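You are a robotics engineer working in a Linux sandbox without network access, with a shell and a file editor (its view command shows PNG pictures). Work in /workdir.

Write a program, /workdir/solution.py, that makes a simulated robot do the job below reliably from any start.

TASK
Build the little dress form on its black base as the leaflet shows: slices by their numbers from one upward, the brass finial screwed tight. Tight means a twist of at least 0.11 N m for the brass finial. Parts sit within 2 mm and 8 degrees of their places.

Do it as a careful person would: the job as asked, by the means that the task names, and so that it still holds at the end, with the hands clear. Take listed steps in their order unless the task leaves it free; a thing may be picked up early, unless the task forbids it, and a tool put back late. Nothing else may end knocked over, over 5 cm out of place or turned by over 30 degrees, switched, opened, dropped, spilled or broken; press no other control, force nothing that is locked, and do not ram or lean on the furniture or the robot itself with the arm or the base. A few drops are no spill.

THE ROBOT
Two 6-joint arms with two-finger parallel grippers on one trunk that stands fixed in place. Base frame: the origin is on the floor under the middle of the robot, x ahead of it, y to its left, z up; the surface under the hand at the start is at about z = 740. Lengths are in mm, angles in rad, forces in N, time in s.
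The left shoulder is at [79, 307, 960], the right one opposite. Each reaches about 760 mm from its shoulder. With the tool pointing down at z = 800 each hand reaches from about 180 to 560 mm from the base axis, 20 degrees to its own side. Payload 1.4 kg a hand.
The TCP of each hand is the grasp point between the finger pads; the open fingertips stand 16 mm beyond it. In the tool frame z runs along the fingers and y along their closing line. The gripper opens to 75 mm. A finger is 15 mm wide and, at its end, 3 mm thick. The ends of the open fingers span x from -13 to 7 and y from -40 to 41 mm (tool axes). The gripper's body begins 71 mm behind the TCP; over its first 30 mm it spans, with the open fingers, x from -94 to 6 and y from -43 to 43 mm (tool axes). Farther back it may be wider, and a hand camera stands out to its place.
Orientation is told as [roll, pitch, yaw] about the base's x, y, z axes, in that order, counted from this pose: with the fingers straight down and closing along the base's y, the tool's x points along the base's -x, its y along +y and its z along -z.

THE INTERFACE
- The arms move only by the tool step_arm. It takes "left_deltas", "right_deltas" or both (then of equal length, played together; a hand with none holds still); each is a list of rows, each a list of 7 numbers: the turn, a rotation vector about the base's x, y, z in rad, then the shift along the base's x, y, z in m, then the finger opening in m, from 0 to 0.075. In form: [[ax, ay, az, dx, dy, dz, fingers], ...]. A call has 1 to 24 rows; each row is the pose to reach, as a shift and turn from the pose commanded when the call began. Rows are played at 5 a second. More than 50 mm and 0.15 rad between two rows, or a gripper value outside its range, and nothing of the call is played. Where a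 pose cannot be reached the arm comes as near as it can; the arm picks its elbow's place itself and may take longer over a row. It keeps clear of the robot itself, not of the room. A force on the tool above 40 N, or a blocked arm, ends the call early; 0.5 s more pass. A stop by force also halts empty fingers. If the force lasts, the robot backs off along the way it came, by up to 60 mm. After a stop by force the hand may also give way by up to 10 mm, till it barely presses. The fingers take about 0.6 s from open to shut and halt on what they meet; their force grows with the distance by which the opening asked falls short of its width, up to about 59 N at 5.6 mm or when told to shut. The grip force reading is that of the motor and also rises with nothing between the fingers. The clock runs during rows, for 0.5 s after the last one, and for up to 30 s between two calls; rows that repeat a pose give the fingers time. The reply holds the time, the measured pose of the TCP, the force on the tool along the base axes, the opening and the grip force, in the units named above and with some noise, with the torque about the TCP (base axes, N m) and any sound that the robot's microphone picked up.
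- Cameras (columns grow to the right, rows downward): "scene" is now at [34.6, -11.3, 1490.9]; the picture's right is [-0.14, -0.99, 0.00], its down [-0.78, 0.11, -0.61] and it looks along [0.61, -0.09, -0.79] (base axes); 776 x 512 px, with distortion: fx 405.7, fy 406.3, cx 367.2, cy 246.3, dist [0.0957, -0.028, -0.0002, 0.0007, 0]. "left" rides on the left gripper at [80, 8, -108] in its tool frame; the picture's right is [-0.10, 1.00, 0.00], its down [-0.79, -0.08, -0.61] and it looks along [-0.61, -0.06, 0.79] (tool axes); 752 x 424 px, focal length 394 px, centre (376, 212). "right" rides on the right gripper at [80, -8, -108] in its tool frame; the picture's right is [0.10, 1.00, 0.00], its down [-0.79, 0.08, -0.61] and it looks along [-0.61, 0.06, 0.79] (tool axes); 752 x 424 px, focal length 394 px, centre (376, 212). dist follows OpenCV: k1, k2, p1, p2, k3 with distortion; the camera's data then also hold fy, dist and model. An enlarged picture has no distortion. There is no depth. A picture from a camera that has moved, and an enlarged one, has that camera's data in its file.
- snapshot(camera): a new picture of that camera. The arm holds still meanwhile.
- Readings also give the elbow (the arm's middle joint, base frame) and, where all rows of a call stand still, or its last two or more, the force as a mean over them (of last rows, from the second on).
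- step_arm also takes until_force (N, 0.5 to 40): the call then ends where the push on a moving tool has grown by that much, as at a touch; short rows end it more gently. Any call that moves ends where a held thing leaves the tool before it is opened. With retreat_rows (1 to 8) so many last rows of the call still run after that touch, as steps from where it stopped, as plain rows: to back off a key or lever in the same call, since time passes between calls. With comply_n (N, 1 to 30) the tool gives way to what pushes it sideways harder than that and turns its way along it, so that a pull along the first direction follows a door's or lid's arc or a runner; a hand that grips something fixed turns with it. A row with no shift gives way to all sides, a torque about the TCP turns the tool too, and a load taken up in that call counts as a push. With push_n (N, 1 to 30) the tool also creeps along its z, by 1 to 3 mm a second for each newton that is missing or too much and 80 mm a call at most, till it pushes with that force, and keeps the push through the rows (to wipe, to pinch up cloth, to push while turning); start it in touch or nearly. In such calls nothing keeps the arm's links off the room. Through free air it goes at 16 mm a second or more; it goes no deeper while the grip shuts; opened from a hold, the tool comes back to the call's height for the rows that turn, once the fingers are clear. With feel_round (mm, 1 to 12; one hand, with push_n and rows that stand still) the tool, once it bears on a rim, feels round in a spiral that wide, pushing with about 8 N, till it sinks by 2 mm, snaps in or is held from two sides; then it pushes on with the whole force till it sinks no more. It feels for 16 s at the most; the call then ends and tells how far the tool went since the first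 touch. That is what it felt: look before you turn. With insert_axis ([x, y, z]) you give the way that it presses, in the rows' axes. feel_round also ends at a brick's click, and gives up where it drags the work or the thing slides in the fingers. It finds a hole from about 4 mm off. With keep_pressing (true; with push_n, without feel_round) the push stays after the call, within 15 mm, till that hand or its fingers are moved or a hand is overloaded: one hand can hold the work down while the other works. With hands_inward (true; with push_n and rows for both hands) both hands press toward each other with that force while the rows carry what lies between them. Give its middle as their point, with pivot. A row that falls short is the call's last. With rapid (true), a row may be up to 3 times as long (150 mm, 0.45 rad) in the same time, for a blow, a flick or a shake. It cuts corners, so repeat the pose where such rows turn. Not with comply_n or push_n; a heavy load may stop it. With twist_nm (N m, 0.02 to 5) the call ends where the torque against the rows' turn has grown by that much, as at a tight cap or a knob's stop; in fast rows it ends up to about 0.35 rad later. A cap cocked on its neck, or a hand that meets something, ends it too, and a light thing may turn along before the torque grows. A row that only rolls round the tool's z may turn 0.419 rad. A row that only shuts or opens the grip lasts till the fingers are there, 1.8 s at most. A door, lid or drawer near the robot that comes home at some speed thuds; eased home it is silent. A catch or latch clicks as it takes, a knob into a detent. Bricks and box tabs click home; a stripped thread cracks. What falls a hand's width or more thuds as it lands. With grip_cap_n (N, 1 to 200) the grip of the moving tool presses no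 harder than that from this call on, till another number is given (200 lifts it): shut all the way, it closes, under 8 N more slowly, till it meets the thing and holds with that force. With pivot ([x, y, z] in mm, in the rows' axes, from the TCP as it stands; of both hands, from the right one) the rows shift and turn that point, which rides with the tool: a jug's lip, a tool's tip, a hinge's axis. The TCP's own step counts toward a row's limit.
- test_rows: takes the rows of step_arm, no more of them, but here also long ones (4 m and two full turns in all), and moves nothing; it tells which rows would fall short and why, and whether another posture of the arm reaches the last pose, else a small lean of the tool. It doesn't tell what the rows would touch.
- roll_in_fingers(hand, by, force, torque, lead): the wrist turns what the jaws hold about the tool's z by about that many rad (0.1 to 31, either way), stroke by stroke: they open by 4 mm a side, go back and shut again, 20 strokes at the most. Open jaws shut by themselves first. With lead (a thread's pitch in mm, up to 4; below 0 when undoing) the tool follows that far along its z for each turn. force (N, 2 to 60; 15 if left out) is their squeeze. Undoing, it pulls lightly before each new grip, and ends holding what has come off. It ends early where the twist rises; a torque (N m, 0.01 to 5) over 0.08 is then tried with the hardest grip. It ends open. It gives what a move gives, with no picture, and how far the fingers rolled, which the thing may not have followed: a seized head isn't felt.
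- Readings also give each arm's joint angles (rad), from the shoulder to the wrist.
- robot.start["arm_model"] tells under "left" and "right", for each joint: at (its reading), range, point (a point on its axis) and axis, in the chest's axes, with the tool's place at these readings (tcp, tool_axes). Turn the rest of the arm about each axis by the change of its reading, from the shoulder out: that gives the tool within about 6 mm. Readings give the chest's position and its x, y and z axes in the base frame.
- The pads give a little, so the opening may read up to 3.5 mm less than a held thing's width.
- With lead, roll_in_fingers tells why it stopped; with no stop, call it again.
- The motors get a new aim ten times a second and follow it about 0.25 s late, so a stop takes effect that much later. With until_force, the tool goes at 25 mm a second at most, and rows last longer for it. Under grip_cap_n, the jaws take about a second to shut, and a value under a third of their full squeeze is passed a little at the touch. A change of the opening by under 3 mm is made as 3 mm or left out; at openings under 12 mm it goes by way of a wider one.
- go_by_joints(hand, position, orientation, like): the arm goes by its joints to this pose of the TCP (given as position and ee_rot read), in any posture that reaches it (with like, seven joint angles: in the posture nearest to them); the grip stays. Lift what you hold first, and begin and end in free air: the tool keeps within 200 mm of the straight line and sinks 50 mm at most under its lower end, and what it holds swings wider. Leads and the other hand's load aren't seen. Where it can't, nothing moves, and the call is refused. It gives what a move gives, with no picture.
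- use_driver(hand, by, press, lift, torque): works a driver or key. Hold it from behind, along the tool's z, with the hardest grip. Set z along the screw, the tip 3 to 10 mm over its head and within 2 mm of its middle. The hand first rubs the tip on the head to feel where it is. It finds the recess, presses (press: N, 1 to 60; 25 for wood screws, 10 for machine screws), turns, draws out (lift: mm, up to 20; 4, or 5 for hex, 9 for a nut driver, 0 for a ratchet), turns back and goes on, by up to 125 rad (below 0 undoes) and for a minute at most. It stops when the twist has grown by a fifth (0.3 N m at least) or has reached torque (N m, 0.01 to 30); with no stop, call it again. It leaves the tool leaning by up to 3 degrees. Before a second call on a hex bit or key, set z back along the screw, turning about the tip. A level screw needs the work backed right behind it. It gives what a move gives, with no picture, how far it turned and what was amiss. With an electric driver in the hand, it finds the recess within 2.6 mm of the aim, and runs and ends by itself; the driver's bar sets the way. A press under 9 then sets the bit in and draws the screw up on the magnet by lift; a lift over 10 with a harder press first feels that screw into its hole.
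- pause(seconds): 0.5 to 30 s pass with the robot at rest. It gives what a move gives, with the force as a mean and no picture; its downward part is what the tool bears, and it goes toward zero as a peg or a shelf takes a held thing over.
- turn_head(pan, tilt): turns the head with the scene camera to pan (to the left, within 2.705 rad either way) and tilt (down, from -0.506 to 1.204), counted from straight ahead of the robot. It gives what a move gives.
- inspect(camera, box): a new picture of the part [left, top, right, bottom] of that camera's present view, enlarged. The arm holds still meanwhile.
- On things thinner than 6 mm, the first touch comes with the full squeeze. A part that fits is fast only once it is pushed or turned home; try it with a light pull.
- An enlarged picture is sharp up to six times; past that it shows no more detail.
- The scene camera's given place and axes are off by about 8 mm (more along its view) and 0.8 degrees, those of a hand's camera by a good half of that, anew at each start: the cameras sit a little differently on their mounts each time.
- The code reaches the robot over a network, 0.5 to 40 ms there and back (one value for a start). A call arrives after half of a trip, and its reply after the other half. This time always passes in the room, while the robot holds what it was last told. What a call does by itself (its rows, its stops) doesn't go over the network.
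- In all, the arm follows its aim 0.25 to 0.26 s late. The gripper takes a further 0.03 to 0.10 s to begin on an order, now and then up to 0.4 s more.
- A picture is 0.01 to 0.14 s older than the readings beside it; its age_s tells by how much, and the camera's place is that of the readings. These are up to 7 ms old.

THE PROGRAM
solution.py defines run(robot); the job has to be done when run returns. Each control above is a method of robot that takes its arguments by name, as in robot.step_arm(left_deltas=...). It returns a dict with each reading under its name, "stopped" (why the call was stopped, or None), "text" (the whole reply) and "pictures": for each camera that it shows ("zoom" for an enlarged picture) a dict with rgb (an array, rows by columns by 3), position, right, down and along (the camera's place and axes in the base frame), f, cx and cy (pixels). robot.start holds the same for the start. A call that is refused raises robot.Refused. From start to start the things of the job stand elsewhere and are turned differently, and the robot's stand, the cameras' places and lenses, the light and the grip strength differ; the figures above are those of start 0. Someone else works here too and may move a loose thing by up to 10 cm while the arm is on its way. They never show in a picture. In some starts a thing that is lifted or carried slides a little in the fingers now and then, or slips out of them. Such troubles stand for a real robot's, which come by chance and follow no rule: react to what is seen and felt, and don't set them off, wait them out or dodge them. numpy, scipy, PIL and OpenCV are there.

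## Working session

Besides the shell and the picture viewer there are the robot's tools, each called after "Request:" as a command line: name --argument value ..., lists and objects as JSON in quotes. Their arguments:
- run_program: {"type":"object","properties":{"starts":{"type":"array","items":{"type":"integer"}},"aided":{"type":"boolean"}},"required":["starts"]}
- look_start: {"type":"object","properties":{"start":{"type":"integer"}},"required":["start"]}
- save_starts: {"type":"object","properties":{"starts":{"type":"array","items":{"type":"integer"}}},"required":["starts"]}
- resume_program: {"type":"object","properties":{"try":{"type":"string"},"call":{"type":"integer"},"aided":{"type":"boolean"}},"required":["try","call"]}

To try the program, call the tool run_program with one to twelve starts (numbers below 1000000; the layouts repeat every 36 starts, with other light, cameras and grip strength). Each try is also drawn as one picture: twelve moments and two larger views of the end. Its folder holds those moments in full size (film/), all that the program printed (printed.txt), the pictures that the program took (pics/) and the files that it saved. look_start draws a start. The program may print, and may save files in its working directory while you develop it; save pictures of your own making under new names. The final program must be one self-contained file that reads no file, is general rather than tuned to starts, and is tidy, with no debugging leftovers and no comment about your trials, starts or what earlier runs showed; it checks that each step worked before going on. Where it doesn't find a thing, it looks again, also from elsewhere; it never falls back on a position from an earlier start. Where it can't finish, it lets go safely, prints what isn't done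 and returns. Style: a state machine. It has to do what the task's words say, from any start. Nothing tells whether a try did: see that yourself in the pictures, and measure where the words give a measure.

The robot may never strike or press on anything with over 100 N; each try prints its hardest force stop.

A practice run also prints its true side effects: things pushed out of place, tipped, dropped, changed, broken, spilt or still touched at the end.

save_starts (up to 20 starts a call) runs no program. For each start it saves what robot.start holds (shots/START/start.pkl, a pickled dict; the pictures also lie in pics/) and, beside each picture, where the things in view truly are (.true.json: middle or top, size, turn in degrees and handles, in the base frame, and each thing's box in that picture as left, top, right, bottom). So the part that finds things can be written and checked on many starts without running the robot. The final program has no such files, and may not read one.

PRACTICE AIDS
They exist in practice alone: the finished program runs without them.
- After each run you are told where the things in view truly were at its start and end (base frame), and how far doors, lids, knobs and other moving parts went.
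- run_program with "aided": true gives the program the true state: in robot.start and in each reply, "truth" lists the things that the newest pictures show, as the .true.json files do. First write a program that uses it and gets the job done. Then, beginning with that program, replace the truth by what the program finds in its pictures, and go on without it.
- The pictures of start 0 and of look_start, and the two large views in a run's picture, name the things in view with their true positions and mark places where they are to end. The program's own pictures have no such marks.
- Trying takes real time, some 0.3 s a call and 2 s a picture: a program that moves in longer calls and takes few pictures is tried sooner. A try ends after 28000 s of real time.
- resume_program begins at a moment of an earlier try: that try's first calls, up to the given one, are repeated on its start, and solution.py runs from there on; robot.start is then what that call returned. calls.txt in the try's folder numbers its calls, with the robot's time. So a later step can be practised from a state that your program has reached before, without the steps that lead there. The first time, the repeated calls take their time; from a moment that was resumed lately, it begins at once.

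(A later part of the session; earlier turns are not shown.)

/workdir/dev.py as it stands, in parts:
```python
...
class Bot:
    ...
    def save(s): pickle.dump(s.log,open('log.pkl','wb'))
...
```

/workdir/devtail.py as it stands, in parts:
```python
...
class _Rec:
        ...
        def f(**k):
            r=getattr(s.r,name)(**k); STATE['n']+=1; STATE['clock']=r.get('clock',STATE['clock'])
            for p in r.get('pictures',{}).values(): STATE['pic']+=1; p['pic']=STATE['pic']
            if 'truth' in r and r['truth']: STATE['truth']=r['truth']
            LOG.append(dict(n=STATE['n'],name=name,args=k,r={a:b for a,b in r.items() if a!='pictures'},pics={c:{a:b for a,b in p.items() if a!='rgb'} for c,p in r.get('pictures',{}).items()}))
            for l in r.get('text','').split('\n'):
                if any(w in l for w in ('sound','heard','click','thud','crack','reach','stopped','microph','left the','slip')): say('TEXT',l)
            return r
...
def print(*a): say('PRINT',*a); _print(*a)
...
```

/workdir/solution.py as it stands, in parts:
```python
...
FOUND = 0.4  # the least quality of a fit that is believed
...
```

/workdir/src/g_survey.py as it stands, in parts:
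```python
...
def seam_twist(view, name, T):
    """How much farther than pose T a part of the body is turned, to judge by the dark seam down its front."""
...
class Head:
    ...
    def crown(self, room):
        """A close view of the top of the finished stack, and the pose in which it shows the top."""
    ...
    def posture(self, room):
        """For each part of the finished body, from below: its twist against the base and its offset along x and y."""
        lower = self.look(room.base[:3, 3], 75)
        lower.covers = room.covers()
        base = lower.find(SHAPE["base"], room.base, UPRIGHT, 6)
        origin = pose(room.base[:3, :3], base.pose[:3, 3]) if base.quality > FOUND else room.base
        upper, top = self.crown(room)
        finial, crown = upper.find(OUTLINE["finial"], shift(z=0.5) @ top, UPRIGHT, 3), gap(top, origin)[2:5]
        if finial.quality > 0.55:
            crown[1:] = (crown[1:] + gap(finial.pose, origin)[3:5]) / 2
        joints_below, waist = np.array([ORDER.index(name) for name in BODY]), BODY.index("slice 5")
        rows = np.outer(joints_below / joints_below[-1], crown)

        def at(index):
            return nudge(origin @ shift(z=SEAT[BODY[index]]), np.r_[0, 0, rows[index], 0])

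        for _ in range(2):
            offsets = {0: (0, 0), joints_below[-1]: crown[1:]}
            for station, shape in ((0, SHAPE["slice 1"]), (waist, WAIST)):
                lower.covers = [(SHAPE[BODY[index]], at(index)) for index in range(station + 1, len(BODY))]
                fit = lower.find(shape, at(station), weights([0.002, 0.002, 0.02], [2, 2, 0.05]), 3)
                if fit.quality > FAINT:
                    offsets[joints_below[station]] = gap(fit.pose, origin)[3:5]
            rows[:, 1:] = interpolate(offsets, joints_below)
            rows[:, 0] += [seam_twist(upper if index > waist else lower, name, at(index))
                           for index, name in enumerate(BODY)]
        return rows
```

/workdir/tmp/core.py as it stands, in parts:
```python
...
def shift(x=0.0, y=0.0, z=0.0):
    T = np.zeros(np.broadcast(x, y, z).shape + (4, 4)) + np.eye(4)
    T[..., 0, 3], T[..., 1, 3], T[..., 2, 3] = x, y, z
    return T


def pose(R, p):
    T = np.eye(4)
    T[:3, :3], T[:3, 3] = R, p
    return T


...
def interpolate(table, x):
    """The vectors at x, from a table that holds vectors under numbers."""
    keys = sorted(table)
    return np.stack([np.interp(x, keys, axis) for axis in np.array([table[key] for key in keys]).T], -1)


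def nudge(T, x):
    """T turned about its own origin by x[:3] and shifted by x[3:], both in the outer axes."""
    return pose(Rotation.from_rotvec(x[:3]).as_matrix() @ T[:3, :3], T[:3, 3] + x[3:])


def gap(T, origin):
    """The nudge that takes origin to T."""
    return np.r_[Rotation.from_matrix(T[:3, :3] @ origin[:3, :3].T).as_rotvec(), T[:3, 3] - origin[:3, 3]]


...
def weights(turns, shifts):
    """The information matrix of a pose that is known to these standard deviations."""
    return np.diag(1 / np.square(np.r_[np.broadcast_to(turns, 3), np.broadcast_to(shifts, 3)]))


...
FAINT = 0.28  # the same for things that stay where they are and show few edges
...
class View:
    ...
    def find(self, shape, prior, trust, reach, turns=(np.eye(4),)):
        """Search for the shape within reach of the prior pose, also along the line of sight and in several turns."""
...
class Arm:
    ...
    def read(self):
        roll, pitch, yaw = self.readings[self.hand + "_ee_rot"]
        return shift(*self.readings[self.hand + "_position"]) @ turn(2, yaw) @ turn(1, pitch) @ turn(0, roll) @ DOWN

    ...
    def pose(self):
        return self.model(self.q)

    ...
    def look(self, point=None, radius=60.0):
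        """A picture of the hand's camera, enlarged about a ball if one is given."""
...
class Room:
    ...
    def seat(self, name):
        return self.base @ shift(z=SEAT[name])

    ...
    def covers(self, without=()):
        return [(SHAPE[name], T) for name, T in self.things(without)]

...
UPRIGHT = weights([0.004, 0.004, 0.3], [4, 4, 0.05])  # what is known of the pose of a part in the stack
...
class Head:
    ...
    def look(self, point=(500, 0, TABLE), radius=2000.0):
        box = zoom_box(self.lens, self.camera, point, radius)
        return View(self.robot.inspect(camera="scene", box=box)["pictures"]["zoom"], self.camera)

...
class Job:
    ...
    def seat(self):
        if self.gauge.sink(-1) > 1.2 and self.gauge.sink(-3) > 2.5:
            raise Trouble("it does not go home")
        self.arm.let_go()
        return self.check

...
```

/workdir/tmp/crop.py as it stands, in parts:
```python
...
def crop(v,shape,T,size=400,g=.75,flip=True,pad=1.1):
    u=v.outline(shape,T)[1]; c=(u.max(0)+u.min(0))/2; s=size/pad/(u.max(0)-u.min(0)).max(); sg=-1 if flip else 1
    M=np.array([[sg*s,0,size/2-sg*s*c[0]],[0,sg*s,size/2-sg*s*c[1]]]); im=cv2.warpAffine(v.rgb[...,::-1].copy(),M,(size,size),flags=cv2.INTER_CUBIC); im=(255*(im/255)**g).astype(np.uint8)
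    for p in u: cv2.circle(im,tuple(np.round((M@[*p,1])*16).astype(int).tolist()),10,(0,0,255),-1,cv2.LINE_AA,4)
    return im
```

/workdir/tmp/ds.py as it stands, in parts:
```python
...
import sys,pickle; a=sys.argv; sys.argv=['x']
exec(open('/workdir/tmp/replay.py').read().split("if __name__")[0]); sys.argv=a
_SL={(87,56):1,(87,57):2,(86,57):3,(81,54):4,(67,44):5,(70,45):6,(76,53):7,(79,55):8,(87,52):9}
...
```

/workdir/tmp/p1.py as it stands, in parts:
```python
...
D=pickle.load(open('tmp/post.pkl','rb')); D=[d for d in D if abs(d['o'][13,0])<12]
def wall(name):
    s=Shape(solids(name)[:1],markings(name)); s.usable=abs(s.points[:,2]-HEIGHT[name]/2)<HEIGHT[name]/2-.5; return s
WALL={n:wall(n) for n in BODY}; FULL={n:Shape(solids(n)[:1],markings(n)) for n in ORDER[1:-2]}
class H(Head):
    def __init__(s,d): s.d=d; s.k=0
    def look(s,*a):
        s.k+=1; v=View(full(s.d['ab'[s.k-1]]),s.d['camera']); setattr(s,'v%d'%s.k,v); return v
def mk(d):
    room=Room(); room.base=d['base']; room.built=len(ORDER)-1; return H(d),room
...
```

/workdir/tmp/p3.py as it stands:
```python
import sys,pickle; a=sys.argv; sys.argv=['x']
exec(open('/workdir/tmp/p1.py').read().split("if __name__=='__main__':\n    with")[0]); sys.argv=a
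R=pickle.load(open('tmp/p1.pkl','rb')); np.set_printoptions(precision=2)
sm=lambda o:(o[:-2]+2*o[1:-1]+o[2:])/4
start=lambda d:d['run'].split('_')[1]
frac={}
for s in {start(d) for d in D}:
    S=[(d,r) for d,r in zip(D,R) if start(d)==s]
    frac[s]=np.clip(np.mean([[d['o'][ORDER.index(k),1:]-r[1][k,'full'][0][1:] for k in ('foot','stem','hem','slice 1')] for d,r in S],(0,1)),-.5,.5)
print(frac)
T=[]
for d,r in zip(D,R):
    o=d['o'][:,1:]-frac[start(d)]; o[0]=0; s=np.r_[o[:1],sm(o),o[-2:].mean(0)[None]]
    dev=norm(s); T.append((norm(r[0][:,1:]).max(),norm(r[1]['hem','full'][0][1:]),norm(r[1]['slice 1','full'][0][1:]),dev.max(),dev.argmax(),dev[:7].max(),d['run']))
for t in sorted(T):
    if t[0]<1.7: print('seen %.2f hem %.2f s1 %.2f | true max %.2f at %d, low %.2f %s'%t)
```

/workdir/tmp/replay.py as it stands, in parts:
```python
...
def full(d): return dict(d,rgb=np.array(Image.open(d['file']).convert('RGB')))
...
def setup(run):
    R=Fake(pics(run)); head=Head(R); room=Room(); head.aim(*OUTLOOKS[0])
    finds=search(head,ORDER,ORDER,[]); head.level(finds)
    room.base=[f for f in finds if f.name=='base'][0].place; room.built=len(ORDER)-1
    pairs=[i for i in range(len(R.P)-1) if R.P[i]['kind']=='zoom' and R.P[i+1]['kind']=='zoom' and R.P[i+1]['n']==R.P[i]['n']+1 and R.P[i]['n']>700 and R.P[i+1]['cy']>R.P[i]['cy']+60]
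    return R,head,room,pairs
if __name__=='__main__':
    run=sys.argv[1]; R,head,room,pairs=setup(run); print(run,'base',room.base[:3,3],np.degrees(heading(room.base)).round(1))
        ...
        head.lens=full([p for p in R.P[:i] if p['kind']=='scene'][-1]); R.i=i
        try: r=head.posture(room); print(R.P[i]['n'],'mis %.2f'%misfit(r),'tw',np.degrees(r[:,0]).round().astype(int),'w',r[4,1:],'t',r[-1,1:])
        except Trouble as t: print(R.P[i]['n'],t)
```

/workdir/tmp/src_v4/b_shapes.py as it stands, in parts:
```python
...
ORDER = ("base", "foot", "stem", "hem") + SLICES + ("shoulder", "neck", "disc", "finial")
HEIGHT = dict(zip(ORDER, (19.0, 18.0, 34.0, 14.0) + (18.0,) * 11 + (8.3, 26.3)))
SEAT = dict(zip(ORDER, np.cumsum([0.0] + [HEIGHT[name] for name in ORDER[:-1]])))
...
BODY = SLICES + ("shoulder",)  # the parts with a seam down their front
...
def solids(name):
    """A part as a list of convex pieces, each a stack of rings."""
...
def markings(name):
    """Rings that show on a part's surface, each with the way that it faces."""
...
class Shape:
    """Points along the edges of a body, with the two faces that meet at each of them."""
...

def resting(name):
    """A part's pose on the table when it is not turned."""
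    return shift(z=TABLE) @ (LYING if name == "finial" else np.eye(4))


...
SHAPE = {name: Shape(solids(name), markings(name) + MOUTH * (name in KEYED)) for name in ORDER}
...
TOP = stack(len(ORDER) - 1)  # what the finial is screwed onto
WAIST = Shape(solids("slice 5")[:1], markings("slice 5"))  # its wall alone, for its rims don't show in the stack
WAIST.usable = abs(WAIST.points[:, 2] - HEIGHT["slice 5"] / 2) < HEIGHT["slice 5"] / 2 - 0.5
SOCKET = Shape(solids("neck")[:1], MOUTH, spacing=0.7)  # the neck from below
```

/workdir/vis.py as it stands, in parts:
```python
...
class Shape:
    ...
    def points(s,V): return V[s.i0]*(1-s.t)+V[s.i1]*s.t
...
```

```bash
cd /workdir && python3 - <<'EOF'
def sub(p,a,b):
    s=open(p).read(); assert s.count(a)==1,(p,a,s.count(a)); open(p,'w').write(s.replace(a,b))
sub('src/b_shapes.py','''WAIST = Shape(solids("slice 5")[:1], markings("slice 5"))  # its wall alone, for its rims don't show in the stack
WAIST.usable = abs(WAIST.points[:, 2] - HEIGHT["slice 5"] / 2) < HEIGHT["slice 5"] / 2 - 0.5
''','''STATIONS = {"slice 1": SHAPE["slice 1"], "slice 5": wall("slice 5"), "slice 9": wall("slice 9")}  # measured at the end
''')
sub('src/b_shapes.py','''def resting(name):''','''def wall(name):
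    """A slice without its rims, which do not show between other slices."""
    shape = Shape(solids(name)[:1], markings(name))
    shape.usable = abs(shape.points[:, 2] - HEIGHT[name] / 2) < HEIGHT[name] / 2 - 0.5
    return shape


def resting(name):''')
s=open('src/g_survey.py').read()
old=s[s.index('        joints_below, waist ='):s.index('        return rows\n')]
new='''        joints_below = np.array([ORDER.index(name) for name in BODY])
        rows = np.outer(joints_below / joints_below[-1], crown)
        views = [lower if SEAT[name] < SEAT["slice 6"] else upper for name in BODY]

        def at(index):
            return nudge(origin @ shift(z=SEAT[BODY[index]]), np.r_[0, 0, rows[index], 0])

        for _ in range(2):
            offsets = {0: (0, 0), joints_below[-1]: crown[1:]}
            for name, shape in STATIONS.items():
                index = BODY.index(name)
                views[index].covers = [(SHAPE[BODY[above]], at(above)) for above in range(index + 1, len(BODY))]
                fit = views[index].find(shape, at(index), weights([0.002, 0.002, 0.02], [2, 2, 0.05]), 3)
                if fit.quality > FAINT:
                    offsets[joints_below[index]] = gap(fit.pose, origin)[3:5]
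            rows[:, 1:] = interpolate(offsets, joints_below)
            rows[:, 0] += [seam_twist(views[index], name, at(index)) for index, name in enumerate(BODY)]
'''
sub('src/g_survey.py',old,new)
EOF
python3 build.py core && sed -n '/def posture/,$p' src/g_survey.py && python3 tmp/p1.py | head -5 && python3 tmp/p3.py | sed -n 2,26p; for r in 050_start23 050_start24 050_start25 050_start26; do python3 tmp/replay.py $r | tail -n +3 > tmp/rp_$r.txt 2>&1 & done; wait; for r in 049_start19 049_start20 049_start21 049_start22; do python3 tmp/replay.py $r | tail -n +3 > tmp/rp_$r.txt 2>&1 & done; wait; for f in tmp/rp_05*.txt tmp/rp_049*.txt; do echo $f $(awk '{print $3}' $f); done
```

```text
    def posture(self, room):
        """For each part of the finished body, from below: its twist against the base and its offset along x and y."""
        lower = self.look(room.base[:3, 3], 75)
        lower.covers = room.covers()
        base = lower.find(SHAPE["base"], room.base, UPRIGHT, 6)
        origin = pose(room.base[:3, :3], base.pose[:3, 3]) if base.quality > FOUND else room.base
        upper, top = self.crown(room)
        finial, crown = upper.find(OUTLINE["finial"], shift(z=0.5) @ top, UPRIGHT, 3), gap(top, origin)[2:5]
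        if finial.quality > 0.55:
            crown[1:] = (crown[1:] + gap(finial.pose, origin)[3:5]) / 2
        joints_below = np.array([ORDER.index(name) for name in BODY])
        rows = np.outer(joints_below / joints_below[-1], crown)
        views = [lower if SEAT[name] < SEAT["slice 6"] else upper for name in BODY]

        def at(index):
            return nudge(origin @ shift(z=SEAT[BODY[index]]), np.r_[0, 0, rows[index], 0])

        for _ in range(2):
            offsets = {0: (0, 0), joints_below[-1]: crown[1:]}
            for name, shape in STATIONS.items():
                index = BODY.index(name)
                views[index].covers = [(SHAPE[BODY[above]], at(above)) for above in range(index + 1, len(BODY))]
                fit = views[index].find(shape, at(index), weights([0.002, 0.002, 0.02], [2, 2, 0.05]), 3)
                if fit.quality > FAINT:
                    offsets[joints_below[index]] = gap(fit.pose, origin)[3:5]
            rows[:, 1:] = interpolate(offsets, joints_below)
            rows[:, 0] += [seam_twist(views[index], name, at(index)) for index, name in enumerate(BODY)]
        return rows


102 102
now mean [[-0.18 -0.15 -0.08 -0.04 -0.05 -0.06  0.03  0.08 -0.12  0.28]
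 [ 0.16  0.3   0.3   0.29  0.4   0.43  0.46  0.39  0.2  -0.28]] 
sd [[0.2  0.29 0.31 0.28 0.24 0.29 0.39 0.45 0.49 0.44]
 [0.48 0.51 0.58 0.65 0.68 0.62 0.61 0.61 0.6  0.63]]
seen 0.70 hem 0.58 s1 0.61 | true max 0.69 at 3, low 0.69 044_start7
seen 0.79 hem 0.72 s1 0.68 | true max 1.09 at 13, low 1.03 040_start1
seen 0.96 hem 0.59 s1 0.74 | true max 1.34 at 15, low 0.96 044_start7
seen 1.01 hem 0.53 s1 0.69 | true max 1.34 at 15, low 0.96 044_start7
seen 1.06 hem 0.41 s1 0.54 | true max 1.34 at 15, low 0.73 044_start7
seen 1.07 hem 0.27 s1 0.05 | true max 1.66 at 8, low 1.07 044_start2
seen 1.11 hem 0.98 s1 1.09 | true max 1.46 at 3, low 1.46 040_start1
seen 1.11 hem 0.41 s1 0.60 | true max 1.10 at 15, low 0.70 044_start3
seen 1.12 hem 0.89 s1 1.12 | true max 1.46 at 3, low 1.46 040_start1
seen 1.18 hem 0.74 s1 1.18 | true max 1.40 at 12, low 0.92 044_start1
seen 1.18 hem 0.74 s1 1.18 | true max 1.40 at 12, low 0.92 044_start1
seen 1.18 hem 0.22 s1 0.13 | true max 1.66 at 8, low 1.07 044_start2
seen 1.20 hem 0.53 s1 1.21 | true max 1.92 at 5, low 1.92 040_start6
seen 1.22 hem 0.74 s1 0.82 | true max 1.33 at 15, low 0.93 044_start7
seen 1.23 hem 0.68 s1 1.22 | true max 1.44 at 8, low 1.31 042_start11
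seen 1.24 hem 0.70 s1 0.43 | true max 1.39 at 13, low 0.65 040_start7
seen 1.29 hem 0.60 s1 1.29 | true max 1.92 at 5, low 1.92 040_start6
seen 1.31 hem 1.26 s1 1.31 | true max 1.68 at 7, low 1.64 040_start9
seen 1.32 hem 0.74 s1 1.30 | true max 1.20 at 4, low 1.20 042_start11
seen 1.33 hem 0.79 s1 1.11 | true max 1.57 at 11, low 1.13 040_start1
seen 1.33 hem 0.89 s1 1.31 | true max 1.58 at 11, low 1.27 042_start11
seen 1.35 hem 0.49 s1 1.16 | true max 1.82 at 13, low 1.04 040_start2
seen 1.36 hem 1.31 s1 1.36 | true max 1.68 at 7, low 1.64 040_start9
seen 1.36 hem 0.74 s1 1.35 | true max 1.51 at 8, low 1.29 042_start11
seen 1.38 hem 0.81 s1 1.11 | true max 1.15 at 7, low 1.11 042_start11
tmp/rp_050_start23.txt 1.82 1.48
tmp/rp_050_start24.txt 2.88 1.71 1.55 1.78 1.64 1.45 1.59 1.23 1.17
tmp/rp_050_start25.txt 1.93 1.98 2.30 0.97 1.34 1.44 1.60 1.40 1.26
tmp/rp_050_start26.txt 2.79 1.09 0.91 0.88
tmp/rp_049_start19.txt 1.35 0.71 0.70
tmp/rp_049_start20.txt 1.82 0.97 0.87
tmp/rp_049_start21.txt 2.23 1.57 1.35 2.04 1.20 1.36 1.52
tmp/rp_049_start22.txt 2.01 3.93 2.22 1.02 1.20
```

```bash
cd /workdir && sed -i "s/'w',r\[4,1:\],'t',r\[-1,1:\]/'l',r[0,1:],'w',r[4,1:],'s9',r[8,1:],'t',r[-1,1:]/; s/'tw',np.degrees(r\[:,0\]).round().astype(int),//" tmp/replay.py; for r in 050_start23 050_start24 049_start21 049_start22; do python3 tmp/replay.py $r > tmp/rp_$r.txt 2>&1 & done; wait; cat tmp/rp_050_start2[34].txt tmp/rp_049_start2[12].txt
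```

```text
050_start23 base [497.5  69.4 740. ] -89.3
1042 mis 10.72 l [0.1 0.4] w [0.9 0.9] s9 [1.6 1. ] t [0.8 1.4]
1063 mis 1.82 l [-0.9  0.1] w [-0.5 -0.5] s9 [-2.  -0.5] t [-0.7 -0.6]
1070 mis 1.48 l [-0.9  0.1] w [-0.5 -0.5] s9 [-1.6 -0.4] t [-0.5 -0.6]
050_start24 base [402.8 -43.  740. ] -90.5
977 mis 11.25 l [0.4 0.7] w [1.2 1.3] s9 [0.7 1.9] t [1.4 1.6]
998 mis 2.88 l [-0.9 -1.7] w [-1.1 -1. ] s9 [-1.1 -3. ] t [-0.9 -3.2]
1018 mis 1.71 l [ 0.  -0.6] w [ 0.7 -0.5] s9 [-0.   0.6] t [0.6 0.4]
1040 mis 1.55 l [-0.8 -0.4] w [-0.7 -0.1] s9 [-0.6 -0.3] t [-0.8 -0.6]
1062 mis 1.78 l [-0.6 -0.7] w [-0.6  0.6] s9 [-0.9 -0.4] t [-0.5 -0.6]
1084 mis 1.64 l [-0.3 -0.9] w [ 0.3 -0.5] s9 [-0.3 -0.3] t [ 0.4 -0.2]
1104 mis 1.45 l [-0.2 -0.8] w [ 0.2 -0.5] s9 [-0.1  0.1] t [ 0.5 -0.5]
1127 mis 1.59 l [-0.2 -0.7] w [ 0.2 -0.3] s9 [-0.9  0.1] t [-0.  -0.4]
1148 mis 1.23 l [ 0.  -0.6] w [ 1.  -0.6] s9 [0.6 0.3] t [1.  0.1]
1155 mis 1.17 l [ 0.  -0.6] w [ 1.  -0.6] s9 [0.6 0.3] t [0.9 0. ]
049_start21 base [ 441.1 -144.1  740. ] -90.8
1102 mis 11.25 l [0.3 0.7] w [1.  0.8] s9 [1. 2.] t [1.8 1.6]
1122 mis 2.23 l [-1.  -0.9] w [-1.5 -0.3] s9 [-1.6 -2. ] t [-1.1 -2.1]
1141 mis 1.57 l [-0.9 -0.7] w [-0.7 -0.4] s9 [-0.4 -0.2] t [ 0.6 -1.7]
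1161 mis 1.35 l [-0.8 -0.3] w [-0.6  1. ] s9 [0.  0.4] t [ 0.4 -0.7]
1186 mis 2.04 l [-1.3 -0.7] w [-2.   0.4] s9 [-2.3 -0.2] t [-1.7 -1.1]
1205 mis 1.20 l [-1.1 -0.9] w [-1.3 -0.4] s9 [-0.7  0.3] t [-0.4 -0.6]
1225 mis 1.36 l [-0.9 -0.4] w [-0.9  0.2] s9 [-1.   1.2] t [-0.1  0.5]
1232 mis 1.52 l [-0.8 -0.4] w [-0.8  0.2] s9 [-1.2  1.3] t [-0.   0.5]
049_start22 base [449.2 -92.7 740. ] -90.1
1012 mis 11.37 l [0.1 0.7] w [1.2 1.3] s9 [1.1 1.8] t [2.  0.9]
1031 mis 2.01 l [-1.   0.2] w [-0.9  2.1] s9 [-0.9  1. ] t [-0.1  0.4]
1053 mis 3.93 l [-1.  -1.8] w [-0.3 -1.9] s9 [-0.8 -2.8] t [-0.9 -4.4]
1075 mis 2.22 l [-0.9  0.7] w [-1.1  2.3] s9 [0.  2.4] t [0.2 1.4]
1096 mis 1.02 l [-0.8 -0.2] w [-0.3  0.6] s9 [-1.   0.6] t [-0.3 -0.1]
1103 mis 1.20 l [-0.7 -1.2] w [-0.3 -0.4] s9 [-0.8 -0.3] t [-0.2 -1. ]
```

```bash
cd /workdir && cp tmp/src_v4/b_shapes.py src/b_shapes.py && python3 - <<'EOF'
def sub(p,a,b):
    s=open(p).read(); assert s.count(a)==1,(p,a,s.count(a)); open(p,'w').write(s.replace(a,b))
s=open('src/g_survey.py').read()
old=s[s.index('        if finial.quality > 0.55:'):s.index('        return rows\n')]
new='''        if finial.quality > 0.55:  # it is true to the axis, whereas the disc may sit a little aside
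            crown[1:] += [0.5, 0.85] * (gap(finial.pose, origin)[3:5] - crown[1:])
        joints_below, waist = np.array([ORDER.index(name) for name in BODY]), BODY.index("slice 5")
        rows = np.outer(joints_below / joints_below[-1], crown)

        def at(index):
            return nudge(origin @ shift(z=SEAT[BODY[index]]), np.r_[0, 0, rows[index], 0])

        for _ in range(2):
            offsets = {0: (0, 0), joints_below[-1]: crown[1:]}
            for station, shape in ((0, SHAPE["slice 1"]), (waist, WAIST)):
                lower.covers = [(SHAPE[BODY[index]], at(index)) for index in range(station + 1, len(BODY))]
                fit = lower.find(shape, at(station), weights([0.002, 0.002, 0.02], [2, 2, 0.05]), 3)
                if fit.quality > FAINT:
                    offsets[joints_below[station]] = gap(fit.pose, origin)[3:5]
            rows[:, 1:] = interpolate(offsets, joints_below)
            rows[:, 0] += [seam_twist(upper if index > waist else lower, name, at(index))
                           for index, name in enumerate(BODY)]
'''
sub('src/g_survey.py',old,new)
EOF
python3 build.py core && python3 tmp/p1.py | head -5 && python3 tmp/p3.py | sed -n 2,20p; for r in 050_start23 050_start24 050_start25 050_start26; do python3 tmp/replay.py $r | tail -n +3 > tmp/rp_$r.txt 2>&1 & done; wait; for r in 049_start19 049_start20 049_start21 049_start22; do python3 tmp/replay.py $r | tail -n +3 > tmp/rp_$r.txt 2>&1 & done; wait; for f in tmp/rp_05*.txt tmp/rp_049*.txt; do echo $f $(awk '{print $3}' $f) "|" $(tail -1 $f | cut -d' ' -f4-); done; python3 build.py final && cp solution.py tmp/final_v5.py && diff tmp/final_v4.py tmp/final_v5.py; awk 'length>120' solution.py | wc -l
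```

```text
102 102
now mean [[-0.18 -0.15 -0.07 -0.04 -0.05  0.08  0.31  0.5   0.43  0.28]
 [ 0.16  0.3   0.3   0.28  0.4   0.38  0.37  0.26  0.03 -0.16]] 
sd [[0.2  0.29 0.31 0.28 0.24 0.31 0.41 0.46 0.46 0.44]
 [0.48 0.52 0.58 0.65 0.69 0.65 0.66 0.67 0.65 0.59]]
seen 0.62 hem 0.58 s1 0.61 | true max 0.69 at 3, low 0.69 044_start7
seen 0.68 hem 0.72 s1 0.68 | true max 1.09 at 13, low 1.03 040_start1
seen 0.88 hem 0.59 s1 0.74 | true max 1.34 at 15, low 0.96 044_start7
seen 0.90 hem 0.41 s1 0.60 | true max 1.10 at 15, low 0.70 044_start3
seen 0.94 hem 0.53 s1 0.69 | true max 1.34 at 15, low 0.96 044_start7
seen 1.02 hem 0.27 s1 0.05 | true max 1.67 at 8, low 1.07 044_start2
seen 1.05 hem 0.41 s1 0.54 | true max 1.34 at 15, low 0.73 044_start7
seen 1.06 hem 0.74 s1 0.82 | true max 1.33 at 16, low 0.93 044_start7
seen 1.11 hem 0.98 s1 1.09 | true max 1.46 at 3, low 1.46 040_start1
seen 1.12 hem 0.89 s1 1.11 | true max 1.46 at 3, low 1.46 040_start1
seen 1.16 hem 0.63 s1 0.51 | true max 1.77 at 13, low 0.65 040_start7
seen 1.18 hem 0.74 s1 1.18 | true max 1.40 at 12, low 0.92 044_start1
seen 1.18 hem 0.74 s1 1.18 | true max 1.40 at 12, low 0.92 044_start1
seen 1.18 hem 0.22 s1 0.13 | true max 1.67 at 8, low 1.07 044_start2
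seen 1.20 hem 0.53 s1 1.21 | true max 1.92 at 5, low 1.92 040_start6
seen 1.22 hem 0.70 s1 0.43 | true max 1.39 at 13, low 0.65 040_start7
seen 1.22 hem 0.68 s1 1.22 | true max 1.44 at 8, low 1.31 042_start11
seen 1.25 hem 0.49 s1 1.16 | true max 1.82 at 13, low 1.04 040_start2
seen 1.29 hem 0.81 s1 1.11 | true max 1.15 at 7, low 1.11 042_start11
tmp/rp_050_start23.txt 0.76 0.76 | l [-0.9 0.1] w [-0.5 -0.5] s9 [-0.5 -0.4] t [-0.5 -0.4]
tmp/rp_050_start24.txt 2.91 1.48 1.43 1.74 1.64 1.18 1.36 1.11 1.03 | l [ 0. -0.6] w [ 1. -0.6] s9 [ 1. -0.1] t [ 0.9 -0. ]
tmp/rp_050_start25.txt 1.80 2.12 2.44 0.96 1.19 1.28 1.64 1.41 1.26 | l [-0.7 -1.3] w [-0.7 -0.9] s9 [-0.3 -0.6] t [-0.2 -0.5]
tmp/rp_050_start26.txt 2.93 1.09 0.92 0.88 | l [-0.5 -0.9] w [-0.7 0.7] s9 [ 0.1 -0.3] t [ 0.4 -0.5]
tmp/rp_049_start19.txt 1.38 0.71 0.70 | l [ 0.2 -0.8] w [-0.1 -0.3] s9 [-0.2 0.4] t [-0.2 0.6]
tmp/rp_049_start20.txt 1.82 0.82 0.81 | l [-0.6 -0.7] w [-0.9 0.3] s9 [0.3 0.3] t [0.6 0.4]
tmp/rp_049_start21.txt 2.00 1.36 1.22 1.81 1.20 0.85 0.79 | l [-0.8 -0.4] w [-0.8 0.2] s9 [-0.2 0.6] t [-0. 0.7]
tmp/rp_049_start22.txt 1.99 3.75 2.22 0.71 1.20 | l [-0.7 -1.2] w [-0.3 -0.4] s9 [-0.2 -0.7] t [-0.2 -0.8]
69a70,75
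> def interpolate(table, x):
>     """The vectors at x, from a table that holds vectors under numbers."""
>     keys = sorted(table)
>     return np.stack([np.interp(x, keys, axis) for axis in np.array([table[key] for key in keys]).T], -1)
> 
> 
1588,1589c1594,1595
<         if finial.quality > 0.55:
<             crown[1:] = (crown[1:] + gap(finial.pose, origin)[3:5]) / 2
---
>         if finial.quality > 0.55:  # it is true to the axis, whereas the disc may sit a little aside
>             crown[1:] += [0.5, 0.85] * (gap(finial.pose, origin)[3:5] - crown[1:])
1597,1602c1603,1609
<             lower.covers = [(SHAPE[BODY[index]], at(index)) for index in range(waist + 1, len(BODY))]
<             fit = lower.find(WAIST, at(waist), weights([0.002, 0.002, 0.02], [2, 2, 0.05]), 3)
<             if fit.quality > FAINT:
<                 stations = np.array([[0, 0], gap(fit.pose, origin)[3:5], crown[1:]])
<                 rows[:, 1:] = np.array([np.interp(joints_below, np.r_[0, joints_below[[waist, -1]]], axis)
<                                         for axis in stations.T]).T
---
>             offsets = {0: (0, 0), joints_below[-1]: crown[1:]}
>             for station, shape in ((0, SHAPE["slice 1"]), (waist, WAIST)):
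>                 lower.covers = [(SHAPE[BODY[index]], at(index)) for index in range(station + 1, len(BODY))]
>                 fit = lower.find(shape, at(station), weights([0.002, 0.002, 0.02], [2, 2, 0.05]), 3)
>                 if fit.quality > FAINT:
>                     offsets[joints_below[station]] = gap(fit.pose, origin)[3:5]
>             rows[:, 1:] = interpolate(offsets, joints_below)
1661,1662c1668
<         yaws = sorted(self.centres)
<         return np.array([np.interp(yaw, yaws, axis) for axis in np.array([self.centres[y] for y in yaws]).T])
---
>         return interpolate(self.centres, yaw)
1734a1741
> AIM_LIMIT = np.array([0.08, 3.0, 3.0])  # how far off square and off the axis the rocking may be aimed
2103,2104c2110,2111
<         wrench, aim = self.wrench, np.zeros(3)
<         for tried in range(16):
---
>         wrench, aim = self.wrench, np.zeros(3)  # what makes up for the arm's steady errors: a twist and an offset
>         for tried in range(20):
2108c2115
<             if misfit(rows) < min(1 + 0.02 * self.rockings, 1.3):
---
>             if misfit(rows) < min(1 + 0.01 * self.rockings, 1.3):
2110c2117
<             twist, offset = 1.1 * rows[-2:, 0].mean(), np.r_[rows[-1, 1:], 0]  # the neck's
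---
>             twist = 1.1 * rows[-2:, 0].mean()  # the neck's
2115,2116c2122,2125
<                 aim = np.clip(aim - np.r_[rows[4:, 1:].mean(0), 0] * max(0.7 / tried, 0.3), -3, 3)
<             wrench.recentre(offset - aim, heading(self.room.base) + twist)
---
>                 gains = np.maximum(np.array([0, 0.7, 0.7]) / tried, 0.3)
>                 aim = np.clip(aim - gains * rows[4:].mean(0), -AIM_LIMIT, AIM_LIMIT)
>             wrench.recentre(np.r_[rows[-1, 1:] - aim[1:], 0], heading(self.room.base) + twist)
>             twist -= aim[0]
2132c2141
<         if misfit(rows) > min(1.25 + 0.02 * self.rockings, 1.45):
---
>         if misfit(rows) > min(1.2 + 0.01 * self.rockings, 1.45):
0
```

```bash
cd /workdir && cat > tmp/p5.py <<'EOF'
import sys; a=sys.argv; sys.argv=['x']
exec(open('/workdir/tmp/replay.py').read().split("if __name__")[0]); sys.argv=a
from multiprocessing import Pool
np.set_printoptions(precision=2)
LABEL=Shape([],[]) if 0 else Shape(solids('base'),markings('base')); LABEL.usable=(LABEL.points[:,1]<-38)&(abs(LABEL.points[:,0])<20.1)&(LABEL.points[:,2]>13)&(LABEL.points[:,2]<16.1)
def one(run):
    R,head,room,pairs=setup(run); out=[]
    for i in pairs:
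        head.lens=full([p for p in R.P[:i] if p['kind']=='scene'][-1]); R.i=i
        v=head.look(); v.covers=room.covers(); b=v.find(SHAPE['base'],room.base,UPRIGHT,6)
        l=v.find(LABEL,b.pose,weights([.002,.002,.002],[2,2,.05]),3); f=v.find(SHAPE['foot'],b.pose@shift(z=19),weights([.002,.002,.002],[2,2,.05]),3)
        out.append((*gap(b.pose,room.base)[3:5],np.degrees(gap(b.pose,room.base)[2]),b.quality,gap(f.pose,room.base)[4]))
    o=np.array(out); return run,o
if __name__=='__main__':
    with Pool(4) as p:
        for run,o in p.map(one,['049_start%d'%s for s in (19,20,21,22)]+['050_start%d'%s for s in (23,24,25,26)]):
            print(run,'x',o[:,0],'\n   y',o[:,1],'\n   foot y',o[:,4],'\n   yaw',o[:,2].round(1),'q',o[:,3].mean().round(2))
EOF
python3 tmp/p5.py; python3 - <<'EOF'
from PIL import Image
a=Image.open('/workdir/runs/049_start22/pics/1096_zoom.png'); b=Image.open('/workdir/runs/049_start22/pics/1103_zoom.png')
w,h=a.size; m=Image.new('RGB',(2*440,h))
for k,u in enumerate((a,b)): m.paste(u.crop((w//2-220,0,w//2+220,h)),(440*k,0))
m.save('/workdir/tmp/m1.png')
EOF
```

```text
049_start19 x [0.12 0.12 0.16 0.15] 
   y [-0.1  -0.11 -0.07 -0.11] 
   foot y [ 0.17 -0.46 -0.24 -0.28] 
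   yaw [-0.1 -0.  -0.  -0.1] q 0.52
049_start20 x [0.21 0.2  0.25 0.23] 
   y [0.13 0.12 0.16 0.12] 
   foot y [ 0.16 -0.42  0.19  0.16] 
   yaw [0.2 0.2 0.2 0.2] q 0.52
049_start21 x [0.23 0.21 0.25 0.2  0.22 0.24 0.19 0.16] 
   y [0.08 0.07 0.1  0.06 0.09 0.09 0.06 0.01] 
   foot y [ 0.03 -0.3  -0.18  0.13 -0.18 -0.13  0.04  0.03] 
   yaw [ 0.  -0.   0.  -0.   0.   0.  -0.  -0.1] q 0.54
049_start22 x [0.46 0.52 0.46 0.52 0.52 0.44] 
   y [ 0.1  -0.91  0.09 -0.9  -0.87  0.04] 
   foot y [ 0.11  0.06 -0.73  0.18 -0.18 -0.2 ] 
   yaw [-0.1 -0.4 -0.1 -0.5 -0.9 -0.1] q 0.48
050_start23 x [-0.11 -0.07 -0.1 ] 
   y [0.08 0.09 0.08] 
   foot y [0.05 0.03 0.04] 
   yaw [0.  0.1 0. ] q 0.56
050_start24 x [-0.02  0.   -0.01 -0.04 -0.02 -0.01 -0.03  0.    0.01 -0.  ] 
   y [ 0.    0.03  0.01  0.02  0.02  0.    0.    0.01  0.02 -0.03] 
   foot y [ 0.13 -0.62 -0.24  0.18  0.05 -0.22 -0.13 -0.24 -0.32 -0.33] 
   yaw [ 0.   0.1  0.   0.   0.   0.   0.   0.   0.  -0. ] q 0.51
050_start25 x [-0.06 -0.06  0.28  0.3   0.25 -0.09 -0.05 -0.07 -0.06 -0.11] 
   y [-0.18 -0.13 -0.79 -0.79 -0.78 -0.37 -0.16 -0.23 -0.16 -0.31] 
   foot y [ 0.15 -0.34  0.21  0.37  0.13  0.07  0.12  0.11 -0.69 -0.65] 
   yaw [ 0.3  0.3 -0.5 -0.5 -0.4  0.1  0.3  0.2  0.3  0.2] q 0.5
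050_start26 x [-0.25 -0.22 -0.25 -0.24 -0.26] 
   y [-0.26 -0.2  -0.22 -0.25 -0.24] 
   foot y [ 0.03 -0.28 -0.24 -0.23 -0.23] 
   yaw [-0.   0.1  0.   0.   0. ] q 0.45
```

View /workdir/tmp/m1.png

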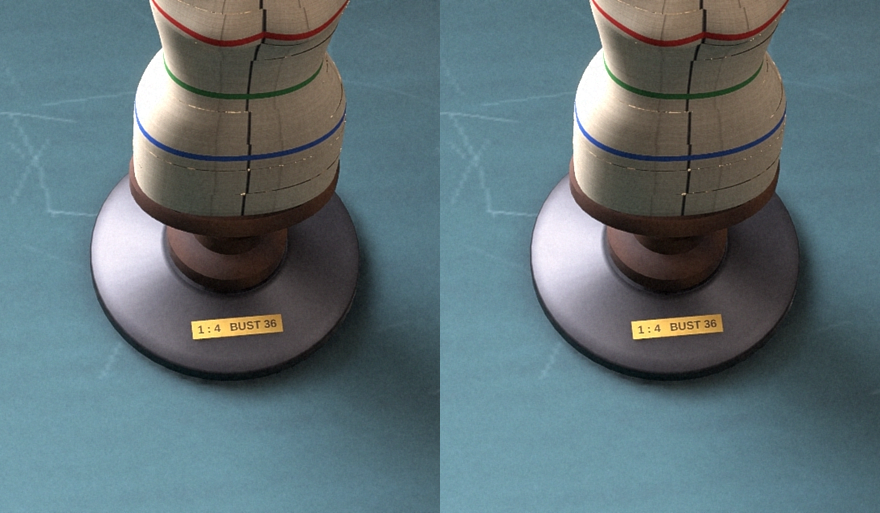

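```bash
cd /workdir && cat > tmp/p6.py <<'EOF'
import sys; a=sys.argv; sys.argv=['x']
exec(open('/workdir/tmp/replay.py').read().split("if __name__")[0]); sys.argv=a
from multiprocessing import Pool
np.set_printoptions(precision=2)
def one(run):
    R,head,room,pairs=setup(run); out=[]
    for i in pairs:
        head.lens=full([p for p in R.P[:i] if p['kind']=='scene'][-1]); R.i=i
        v=head.look(); v.covers=room.covers(); o=[]
        for W in (weights(.001,[4,4,.05]),weights(.0003,[4,4,.05])):
            o.append(gap(v.find(SHAPE['base'],room.base,W,6).pose,room.base)[3:5])
        o.append(gap(v.find(SHAPE['foot'],room.seat('foot'),weights(.001,[4,4,.05]),6).pose,room.base)[3:5])
        out.append(o)
    return run,np.array(out)
if __name__=='__main__':
    with Pool(4) as p:
        for run,o in p.map(one,['049_start%d'%s for s in (19,20,21,22)]+['050_start%d'%s for s in (23,24,25,26)]+['048_start%d'%s for s in (16,17,18,120)]+['045_start%d'%s for s in (13,14,15)]):
            print(run,'x',o[:,0,0].mean().round(2),'y',o[:8,0,1],'| y2 %.2f..%.2f'%(o[:,1,1].min(),o[:,1,1].max()),'foot',o[:,2].mean(0))
EOF
python3 tmp/p6.py
```

```text
049_start19 x 0.19 y [-0.1  -0.1  -0.06 -0.1 ] | y2 -0.10..-0.06 foot [ 0.64 -0.21]
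049_start20 x 0.24 y [0.13 0.11 0.15 0.12] | y2 0.11..0.15 foot [0.45 0.01]
049_start21 x 0.28 y [0.1  0.11 0.1  0.08 0.11 0.1  0.09 0.05] | y2 0.06..0.11 foot [ 0.22 -0.07]
049_start22 x 0.54 y [ 0.16 -0.92  0.17  0.11  0.15  0.12] | y2 -0.92..0.18 foot [ 0.48 -0.11]
050_start23 x -0.03 y [0.1  0.1  0.09] | y2 0.09..0.10 foot [-0.01  0.04]
050_start24 x 0.0 y [-0.    0.01 -0.    0.01  0.01 -0.01 -0.    0.  ] | y2 -0.03..0.01 foot [ 0.41 -0.19]
050_start25 x 0.19 y [-0.24 -0.37 -0.81 -0.8  -0.8  -0.81 -0.35 -0.73] | y2 -0.82..-0.19 foot [ 0.09 -0.04]
050_start26 x -0.17 y [-0.23 -0.19 -0.2  -0.23 -0.22] | y2 -0.23..-0.19 foot [ 0.2  -0.18]
048_start16 x -0.02 y [0.04 0.03 0.01 0.01] | y2 0.01..0.04 foot [0.33 0.12]
048_start17 x 0.44 y [-0.18 -0.2  -0.18 -0.22] | y2 -0.22..-0.17 foot [ 0.65 -0.16]
048_start18 x 0.19 y [-0.    0.01 -0.04 -0.01 -0.07 -0.07] | y2 -0.07..-0.00 foot [0.39 0.12]
048_start120 x -0.44 y [-1.73 -1.76  0.29  0.27  0.29  0.23] | y2 -1.76..0.29 foot [-0.36 -0.72]
045_start13 x 0.42 y [-0.77  0.14 -0.78  0.19 -0.27  0.13 -0.7  -0.03] | y2 -0.78..0.18 foot [0.44 0.04]
045_start14 x 0.59 y [0.46 0.44 0.48 0.47 0.47 0.5  0.46 0.48] | y2 0.45..0.50 foot [-2.63 -0.65]
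045_start15 x 0.36 y [-0.6  -0.62  0.1   0.14  0.1   0.12  0.09] | y2 -0.62..0.14 foot [0.62 0.22]
```

```bash
cd /workdir && python3 - <<'EOF'
s=open('tmp/p6.py').read()
s=s.replace("""        for W in (weights(.001,[4,4,.05]),weights(.0003,[4,4,.05])):
            o.append(gap(v.find(SHAPE['base'],room.base,W,6).pose,room.base)[3:5])
""","""        for W,r in ((weights(.002,[1,.1,.05]),(.5,.35,.35)),(weights(.002,[4,4,.05]),(.5,.35,.35))):
            f=v.fit(SHAPE['base'],room.base,room.base,W,r); o.append(gap(f.pose,room.base)[3:5])
        o.append([f.quality,v.find(SHAPE['base'],room.base,W,6).quality])
""").replace("'x',o[:,0,0].mean().round(2),'y',o[:8,0,1]","'x %.2f..%.2f y %.2f..%.2f'%(o[:,0,0].min(),o[:,0,0].max(),o[:,0,1].min(),o[:,0,1].max()),'q %.2f wide-local %.2f'%(o[:,2,0].min(),(o[:,2,1]-o[:,2,0]).max())").replace("o[:,2].mean(0)","o[:,3].mean(0)")
open('tmp/p6.py','w').write(s)
EOF
python3 tmp/p6.py
```

```text
049_start19 x 0.14..0.19 y -0.06..-0.04 q 0.50 wide-local -0.00 | y2 -0.10..-0.06 foot [ 0.64 -0.21]
049_start20 x 0.19..0.20 y 0.06..0.07 q 0.51 wide-local -0.00 | y2 0.10..0.13 foot [0.45 0.01]
049_start21 x 0.20..0.23 y 0.01..0.02 q 0.51 wide-local 0.02 | y2 0.01..0.05 foot [ 0.22 -0.07]
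049_start22 x 0.45..0.47 y 0.02..0.04 q 0.44 wide-local 0.08 | y2 0.05..0.13 foot [ 0.48 -0.11]
050_start23 x -0.07..-0.04 y 0.04..0.05 q 0.55 wide-local 0.00 | y2 0.09..0.10 foot [-0.01  0.04]
050_start24 x -0.04..-0.00 y -0.02..0.01 q 0.50 wide-local 0.01 | y2 -0.03..0.01 foot [ 0.41 -0.19]
050_start25 x -0.00..0.02 y -0.05..-0.02 q 0.44 wide-local 0.09 | y2 -0.21..-0.14 foot [ 0.09 -0.04]
050_start26 x -0.17..-0.15 y -0.08..-0.05 q 0.42 wide-local 0.01 | y2 -0.20..-0.16 foot [ 0.2  -0.18]
048_start16 x -0.03..-0.01 y 0.00..0.02 q 0.51 wide-local 0.00 | y2 0.01..0.04 foot [0.33 0.12]
048_start17 x 0.44..0.49 y -0.05..-0.04 q 0.42 wide-local 0.00 | y2 -0.24..-0.20 foot [ 0.65 -0.16]
048_start18 x 0.15..0.18 y -0.03..-0.00 q 0.43 wide-local 0.00 | y2 -0.07..-0.02 foot [0.39 0.12]
048_start120 x -0.39..-0.07 y -0.00..0.08 q 0.46 wide-local 0.05 | y2 -1.48..0.27 foot [-0.36 -0.72]
045_start13 x 0.31..0.35 y -0.00..0.03 q 0.41 wide-local 0.12 | y2 -0.02..0.12 foot [0.44 0.04]
045_start14 x 0.58..0.65 y -0.02..-0.00 q 0.44 wide-local -0.00 | y2 0.38..0.44 foot [-2.63 -0.65]
045_start15 x 0.25..0.28 y 0.03..0.05 q 0.47 wide-local 0.01 | y2 0.07..0.12 foot [0.62 0.22]
```

```bash
cd /workdir && python3 - <<'EOF'
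def sub(p,a,b):
    s=open(p).read(); assert s.count(a)==1,(p,a,s.count(a)); open(p,'w').write(s.replace(a,b))
sub('src/g_survey.py','''        base = lower.find(SHAPE["base"], room.base, UPRIGHT, 6)
        origin = pose(room.base[:3, :3], base.pose[:3, 3]) if base.quality > FOUND else room.base
''','''        base = lower.fit(SHAPE["base"], room.base, room.base, weights(0.002, [1, 0.1, 0.05]), (0.5, 0.35, 0.35))
        if base.quality < FAINT:  # the wide search comes second, for it may settle on the wrong edge of the rim
            base = lower.find(SHAPE["base"], room.base, UPRIGHT, 6)
        origin = pose(room.base[:3, :3], base.pose[:3, 3]) if base.quality > FAINT else room.base
''')
EOF
python3 build.py final && cp solution.py tmp/final_v5.py && awk 'length>120' solution.py | wc -l && for r in 050_start25 049_start22 048_start120 045_start13; do python3 tmp/replay.py $r | tail -n +3 > tmp/rq_$r.txt 2>&1 & done; wait; for f in tmp/rq_*.txt; do echo $f $(awk '{print $3}' $f) "|" $(tail -1 $f | cut -d' ' -f4-); done
```

```text
0
tmp/rq_045_start13.txt 1.37 2.05 1.67 1.18 1.64 0.86 0.93 | l [-0.5 -0.5] w [ 0. -0.3] s9 [ 0.7 -0.5] t [ 0.9 -0.6]
tmp/rq_048_start120.txt top 11.44 2.56 1.05 1.05 | l [-0.9 -0.6] w [-0.9 0.8] s9 [0.2 0.1] t [ 0.5 -0.1]
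tmp/rq_049_start22.txt 1.20 3.70 1.49 1.19 1.20 | l [-0.7 -1.2] w [-0.3 -0.4] s9 [-0.3 -0.7] t [-0.3 -0.7]
tmp/rq_050_start25.txt 1.91 1.61 2.23 1.49 1.46 1.39 1.53 1.53 1.51 | l [-0.8 -1.5] w [-0.8 -1.1] s9 [-0.4 -0.8] t [-0.3 -0.8]
```

```bash
cd /workdir && printf "%s\n" 050_start23 050_start24 050_start25 050_start26 049_start19 049_start20 049_start21 049_start22 048_start16 048_start17 048_start18 048_start120 045_start13 045_start14 045_start15 | xargs -P4 -I{} sh -c 'python3 tmp/replay.py {} > tmp/rq_{}.txt 2>&1'; python3 - <<'EOF'
import glob,re,numpy as np
for f in sorted(glob.glob('/workdir/tmp/rq_*.txt')):
    out=[]; last=-99
    for l in open(f).read().splitlines()[1:]:
        m=re.findall(r'\[([^\]]*)\]',l)
        if len(m)<4: continue
        n=int(l.split()[0]); mis=float(l.split()[2]); v=[np.array(x.split(),float) for x in m]
        if mis<8 and n-last>12: out.append('l%4.1f,%4.1f w%4.1f,%4.1f t%4.1f,%4.1f'%(*v[0],*v[1],*v[3]))
        last=n
    print(f[-16:-4]); print('   '+'\n   '.join(' | '.join(out[i:i+4]) for i in range(0,len(out),4)))
EOF
```

```text
_045_start13
   l-0.8,-0.4 w-1.3, 0.0 t-0.5,-0.2 | l-0.3,-0.5 w 0.3,-0.4 t 2.3,-0.7 | l-0.7,-1.3 w-0.5,-1.8 t 0.4,-1.9 | l-0.5,-0.5 w-0.2, 0.1 t 1.4, 0.2
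   l-0.6,-1.1 w-0.5,-1.3 t 0.3,-1.9 | l-0.5,-0.5 w-0.0,-0.3 t 0.8,-0.5
_045_start14
   l-1.4,-0.1 w-1.7,-1.4 t-2.2,-2.0 | l-1.6, 0.7 w-0.7, 1.7 t 0.5, 1.4 | l-1.3, 0.3 w 0.1, 1.0 t 1.7, 1.1 | l-1.4, 0.8 w-0.4, 2.2 t 0.7, 2.4
   l-1.0, 0.9 w-0.0, 1.9 t 0.3, 1.9 | l-0.8, 0.7 w-0.1, 2.1 t 0.6, 1.9 | l-0.8, 0.8 w-0.4, 0.4 t-1.1, 0.5
_045_start15
   l-0.5,-0.2 w-0.8, 1.0 t-1.0, 1.6 | l-0.3,-0.6 w 0.2, 0.2 t 0.8,-0.9 | l-0.7,-0.9 w-0.4,-0.6 t-0.5,-1.7 | l-0.6, 0.5 w-0.3, 1.8 t 1.2, 1.1
   l-0.1,-0.1 w 0.4, 0.2 t-0.1,-0.2
048_start120
   l-0.1,-0.6 w-3.2,-0.8 t 0.8,-2.3 | l-1.2,-1.7 w-1.8,-2.3 t-0.5,-2.6 | l-0.9,-0.6 w-0.9, 0.8 t 0.5,-0.2
_048_start16
   l-0.1, 0.1 w-0.0, 0.1 t 1.2, 0.2 | l-1.0,-0.1 w-0.7, 1.0 t-0.2,-0.4
_048_start17
   l-0.7,-1.6 w-0.1,-0.6 t-0.4,-2.1 | l-0.6,-0.1 w-0.0, 0.2 t 0.1,-0.8
_048_start18
   l-0.7,-0.8 w-0.6,-1.6 t-1.3,-1.6 | l-0.5,-0.4 w 0.2,-0.7 t 1.3,-1.0 | l-0.5,-0.2 w 0.3,-0.8 t 1.6,-1.0 | l-0.7,-0.3 w-0.8, 0.8 t-0.3, 0.0
_049_start19
   l-0.0,-1.2 w 0.1,-1.6 t 0.7,-0.7 | l 0.2,-0.8 w-0.1,-0.4 t-0.3, 0.5
_049_start20
   l-0.7,-1.5 w-0.9,-1.8 t-1.2,-0.9 | l-0.5,-0.7 w-0.8, 0.4 t 0.7, 0.4
_049_start21
   l-1.0,-0.9 w-1.6,-0.3 t-1.1,-2.0 | l-0.9,-0.7 w-0.7,-0.3 t 0.6,-1.4 | l-0.8,-0.3 w-0.6, 1.0 t 0.4,-0.4 | l-1.3,-0.6 w-2.0, 0.5 t-1.7,-0.8
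   l-1.0,-0.8 w-1.2,-0.4 t-0.4,-0.3 | l-0.9,-0.4 w-0.9, 0.3 t-0.1, 0.7
_049_start22
   l-0.9,-0.7 w-0.8, 1.1 t-0.1,-0.4 | l-1.0,-1.8 w-0.3,-1.8 t-0.9,-4.2 | l-0.9,-0.2 w-1.0, 1.4 t 0.3, 0.5 | l-0.7,-1.2 w-0.3,-0.4 t-0.2,-0.8
_050_start23
   l-0.9, 0.1 w-0.5,-0.4 t-0.7,-0.3
_050_start24
   l-0.9,-1.7 w-1.1,-0.9 t-0.8,-3.2 | l 0.0,-0.6 w 0.7,-0.5 t 0.6, 0.3 | l-0.8,-0.4 w-0.7,-0.1 t-0.8,-0.6 | l-0.6,-0.7 w-0.6, 0.6 t-0.5,-0.6
   l-0.2,-0.9 w 0.3,-0.5 t 0.4,-0.2 | l-0.2,-0.8 w 0.2,-0.5 t 0.5,-0.5 | l-0.2,-0.7 w 0.2,-0.3 t-0.0,-0.5 | l 0.0,-0.6 w 1.0,-0.6 t 1.1, 0.1
_050_start25
   l-1.2,-1.2 w-1.0,-0.9 t-1.3,-1.7 | l-0.9, 0.3 w-0.5, 0.9 t 0.9, 1.6 | l-0.4, 0.0 w 0.1, 1.2 t 2.2, 1.2 | l-0.7,-0.5 w-0.8,-0.4 t 0.1,-1.7
   l-0.8,-0.5 w-0.8,-0.4 t 0.0,-1.6 | l-0.6,-0.1 w-0.4, 0.1 t 1.7, 0.2 | l-0.8,-1.6 w-0.8,-1.2 t-0.2,-0.6
_050_start26
   l-1.2,-1.2 w-1.7,-0.7 t-1.9,-3.0 | l-0.8,-0.7 w-1.0, 0.7 t 0.1,-0.0 | l-0.6,-1.1 w-0.8, 0.6 t 0.3,-0.6
```

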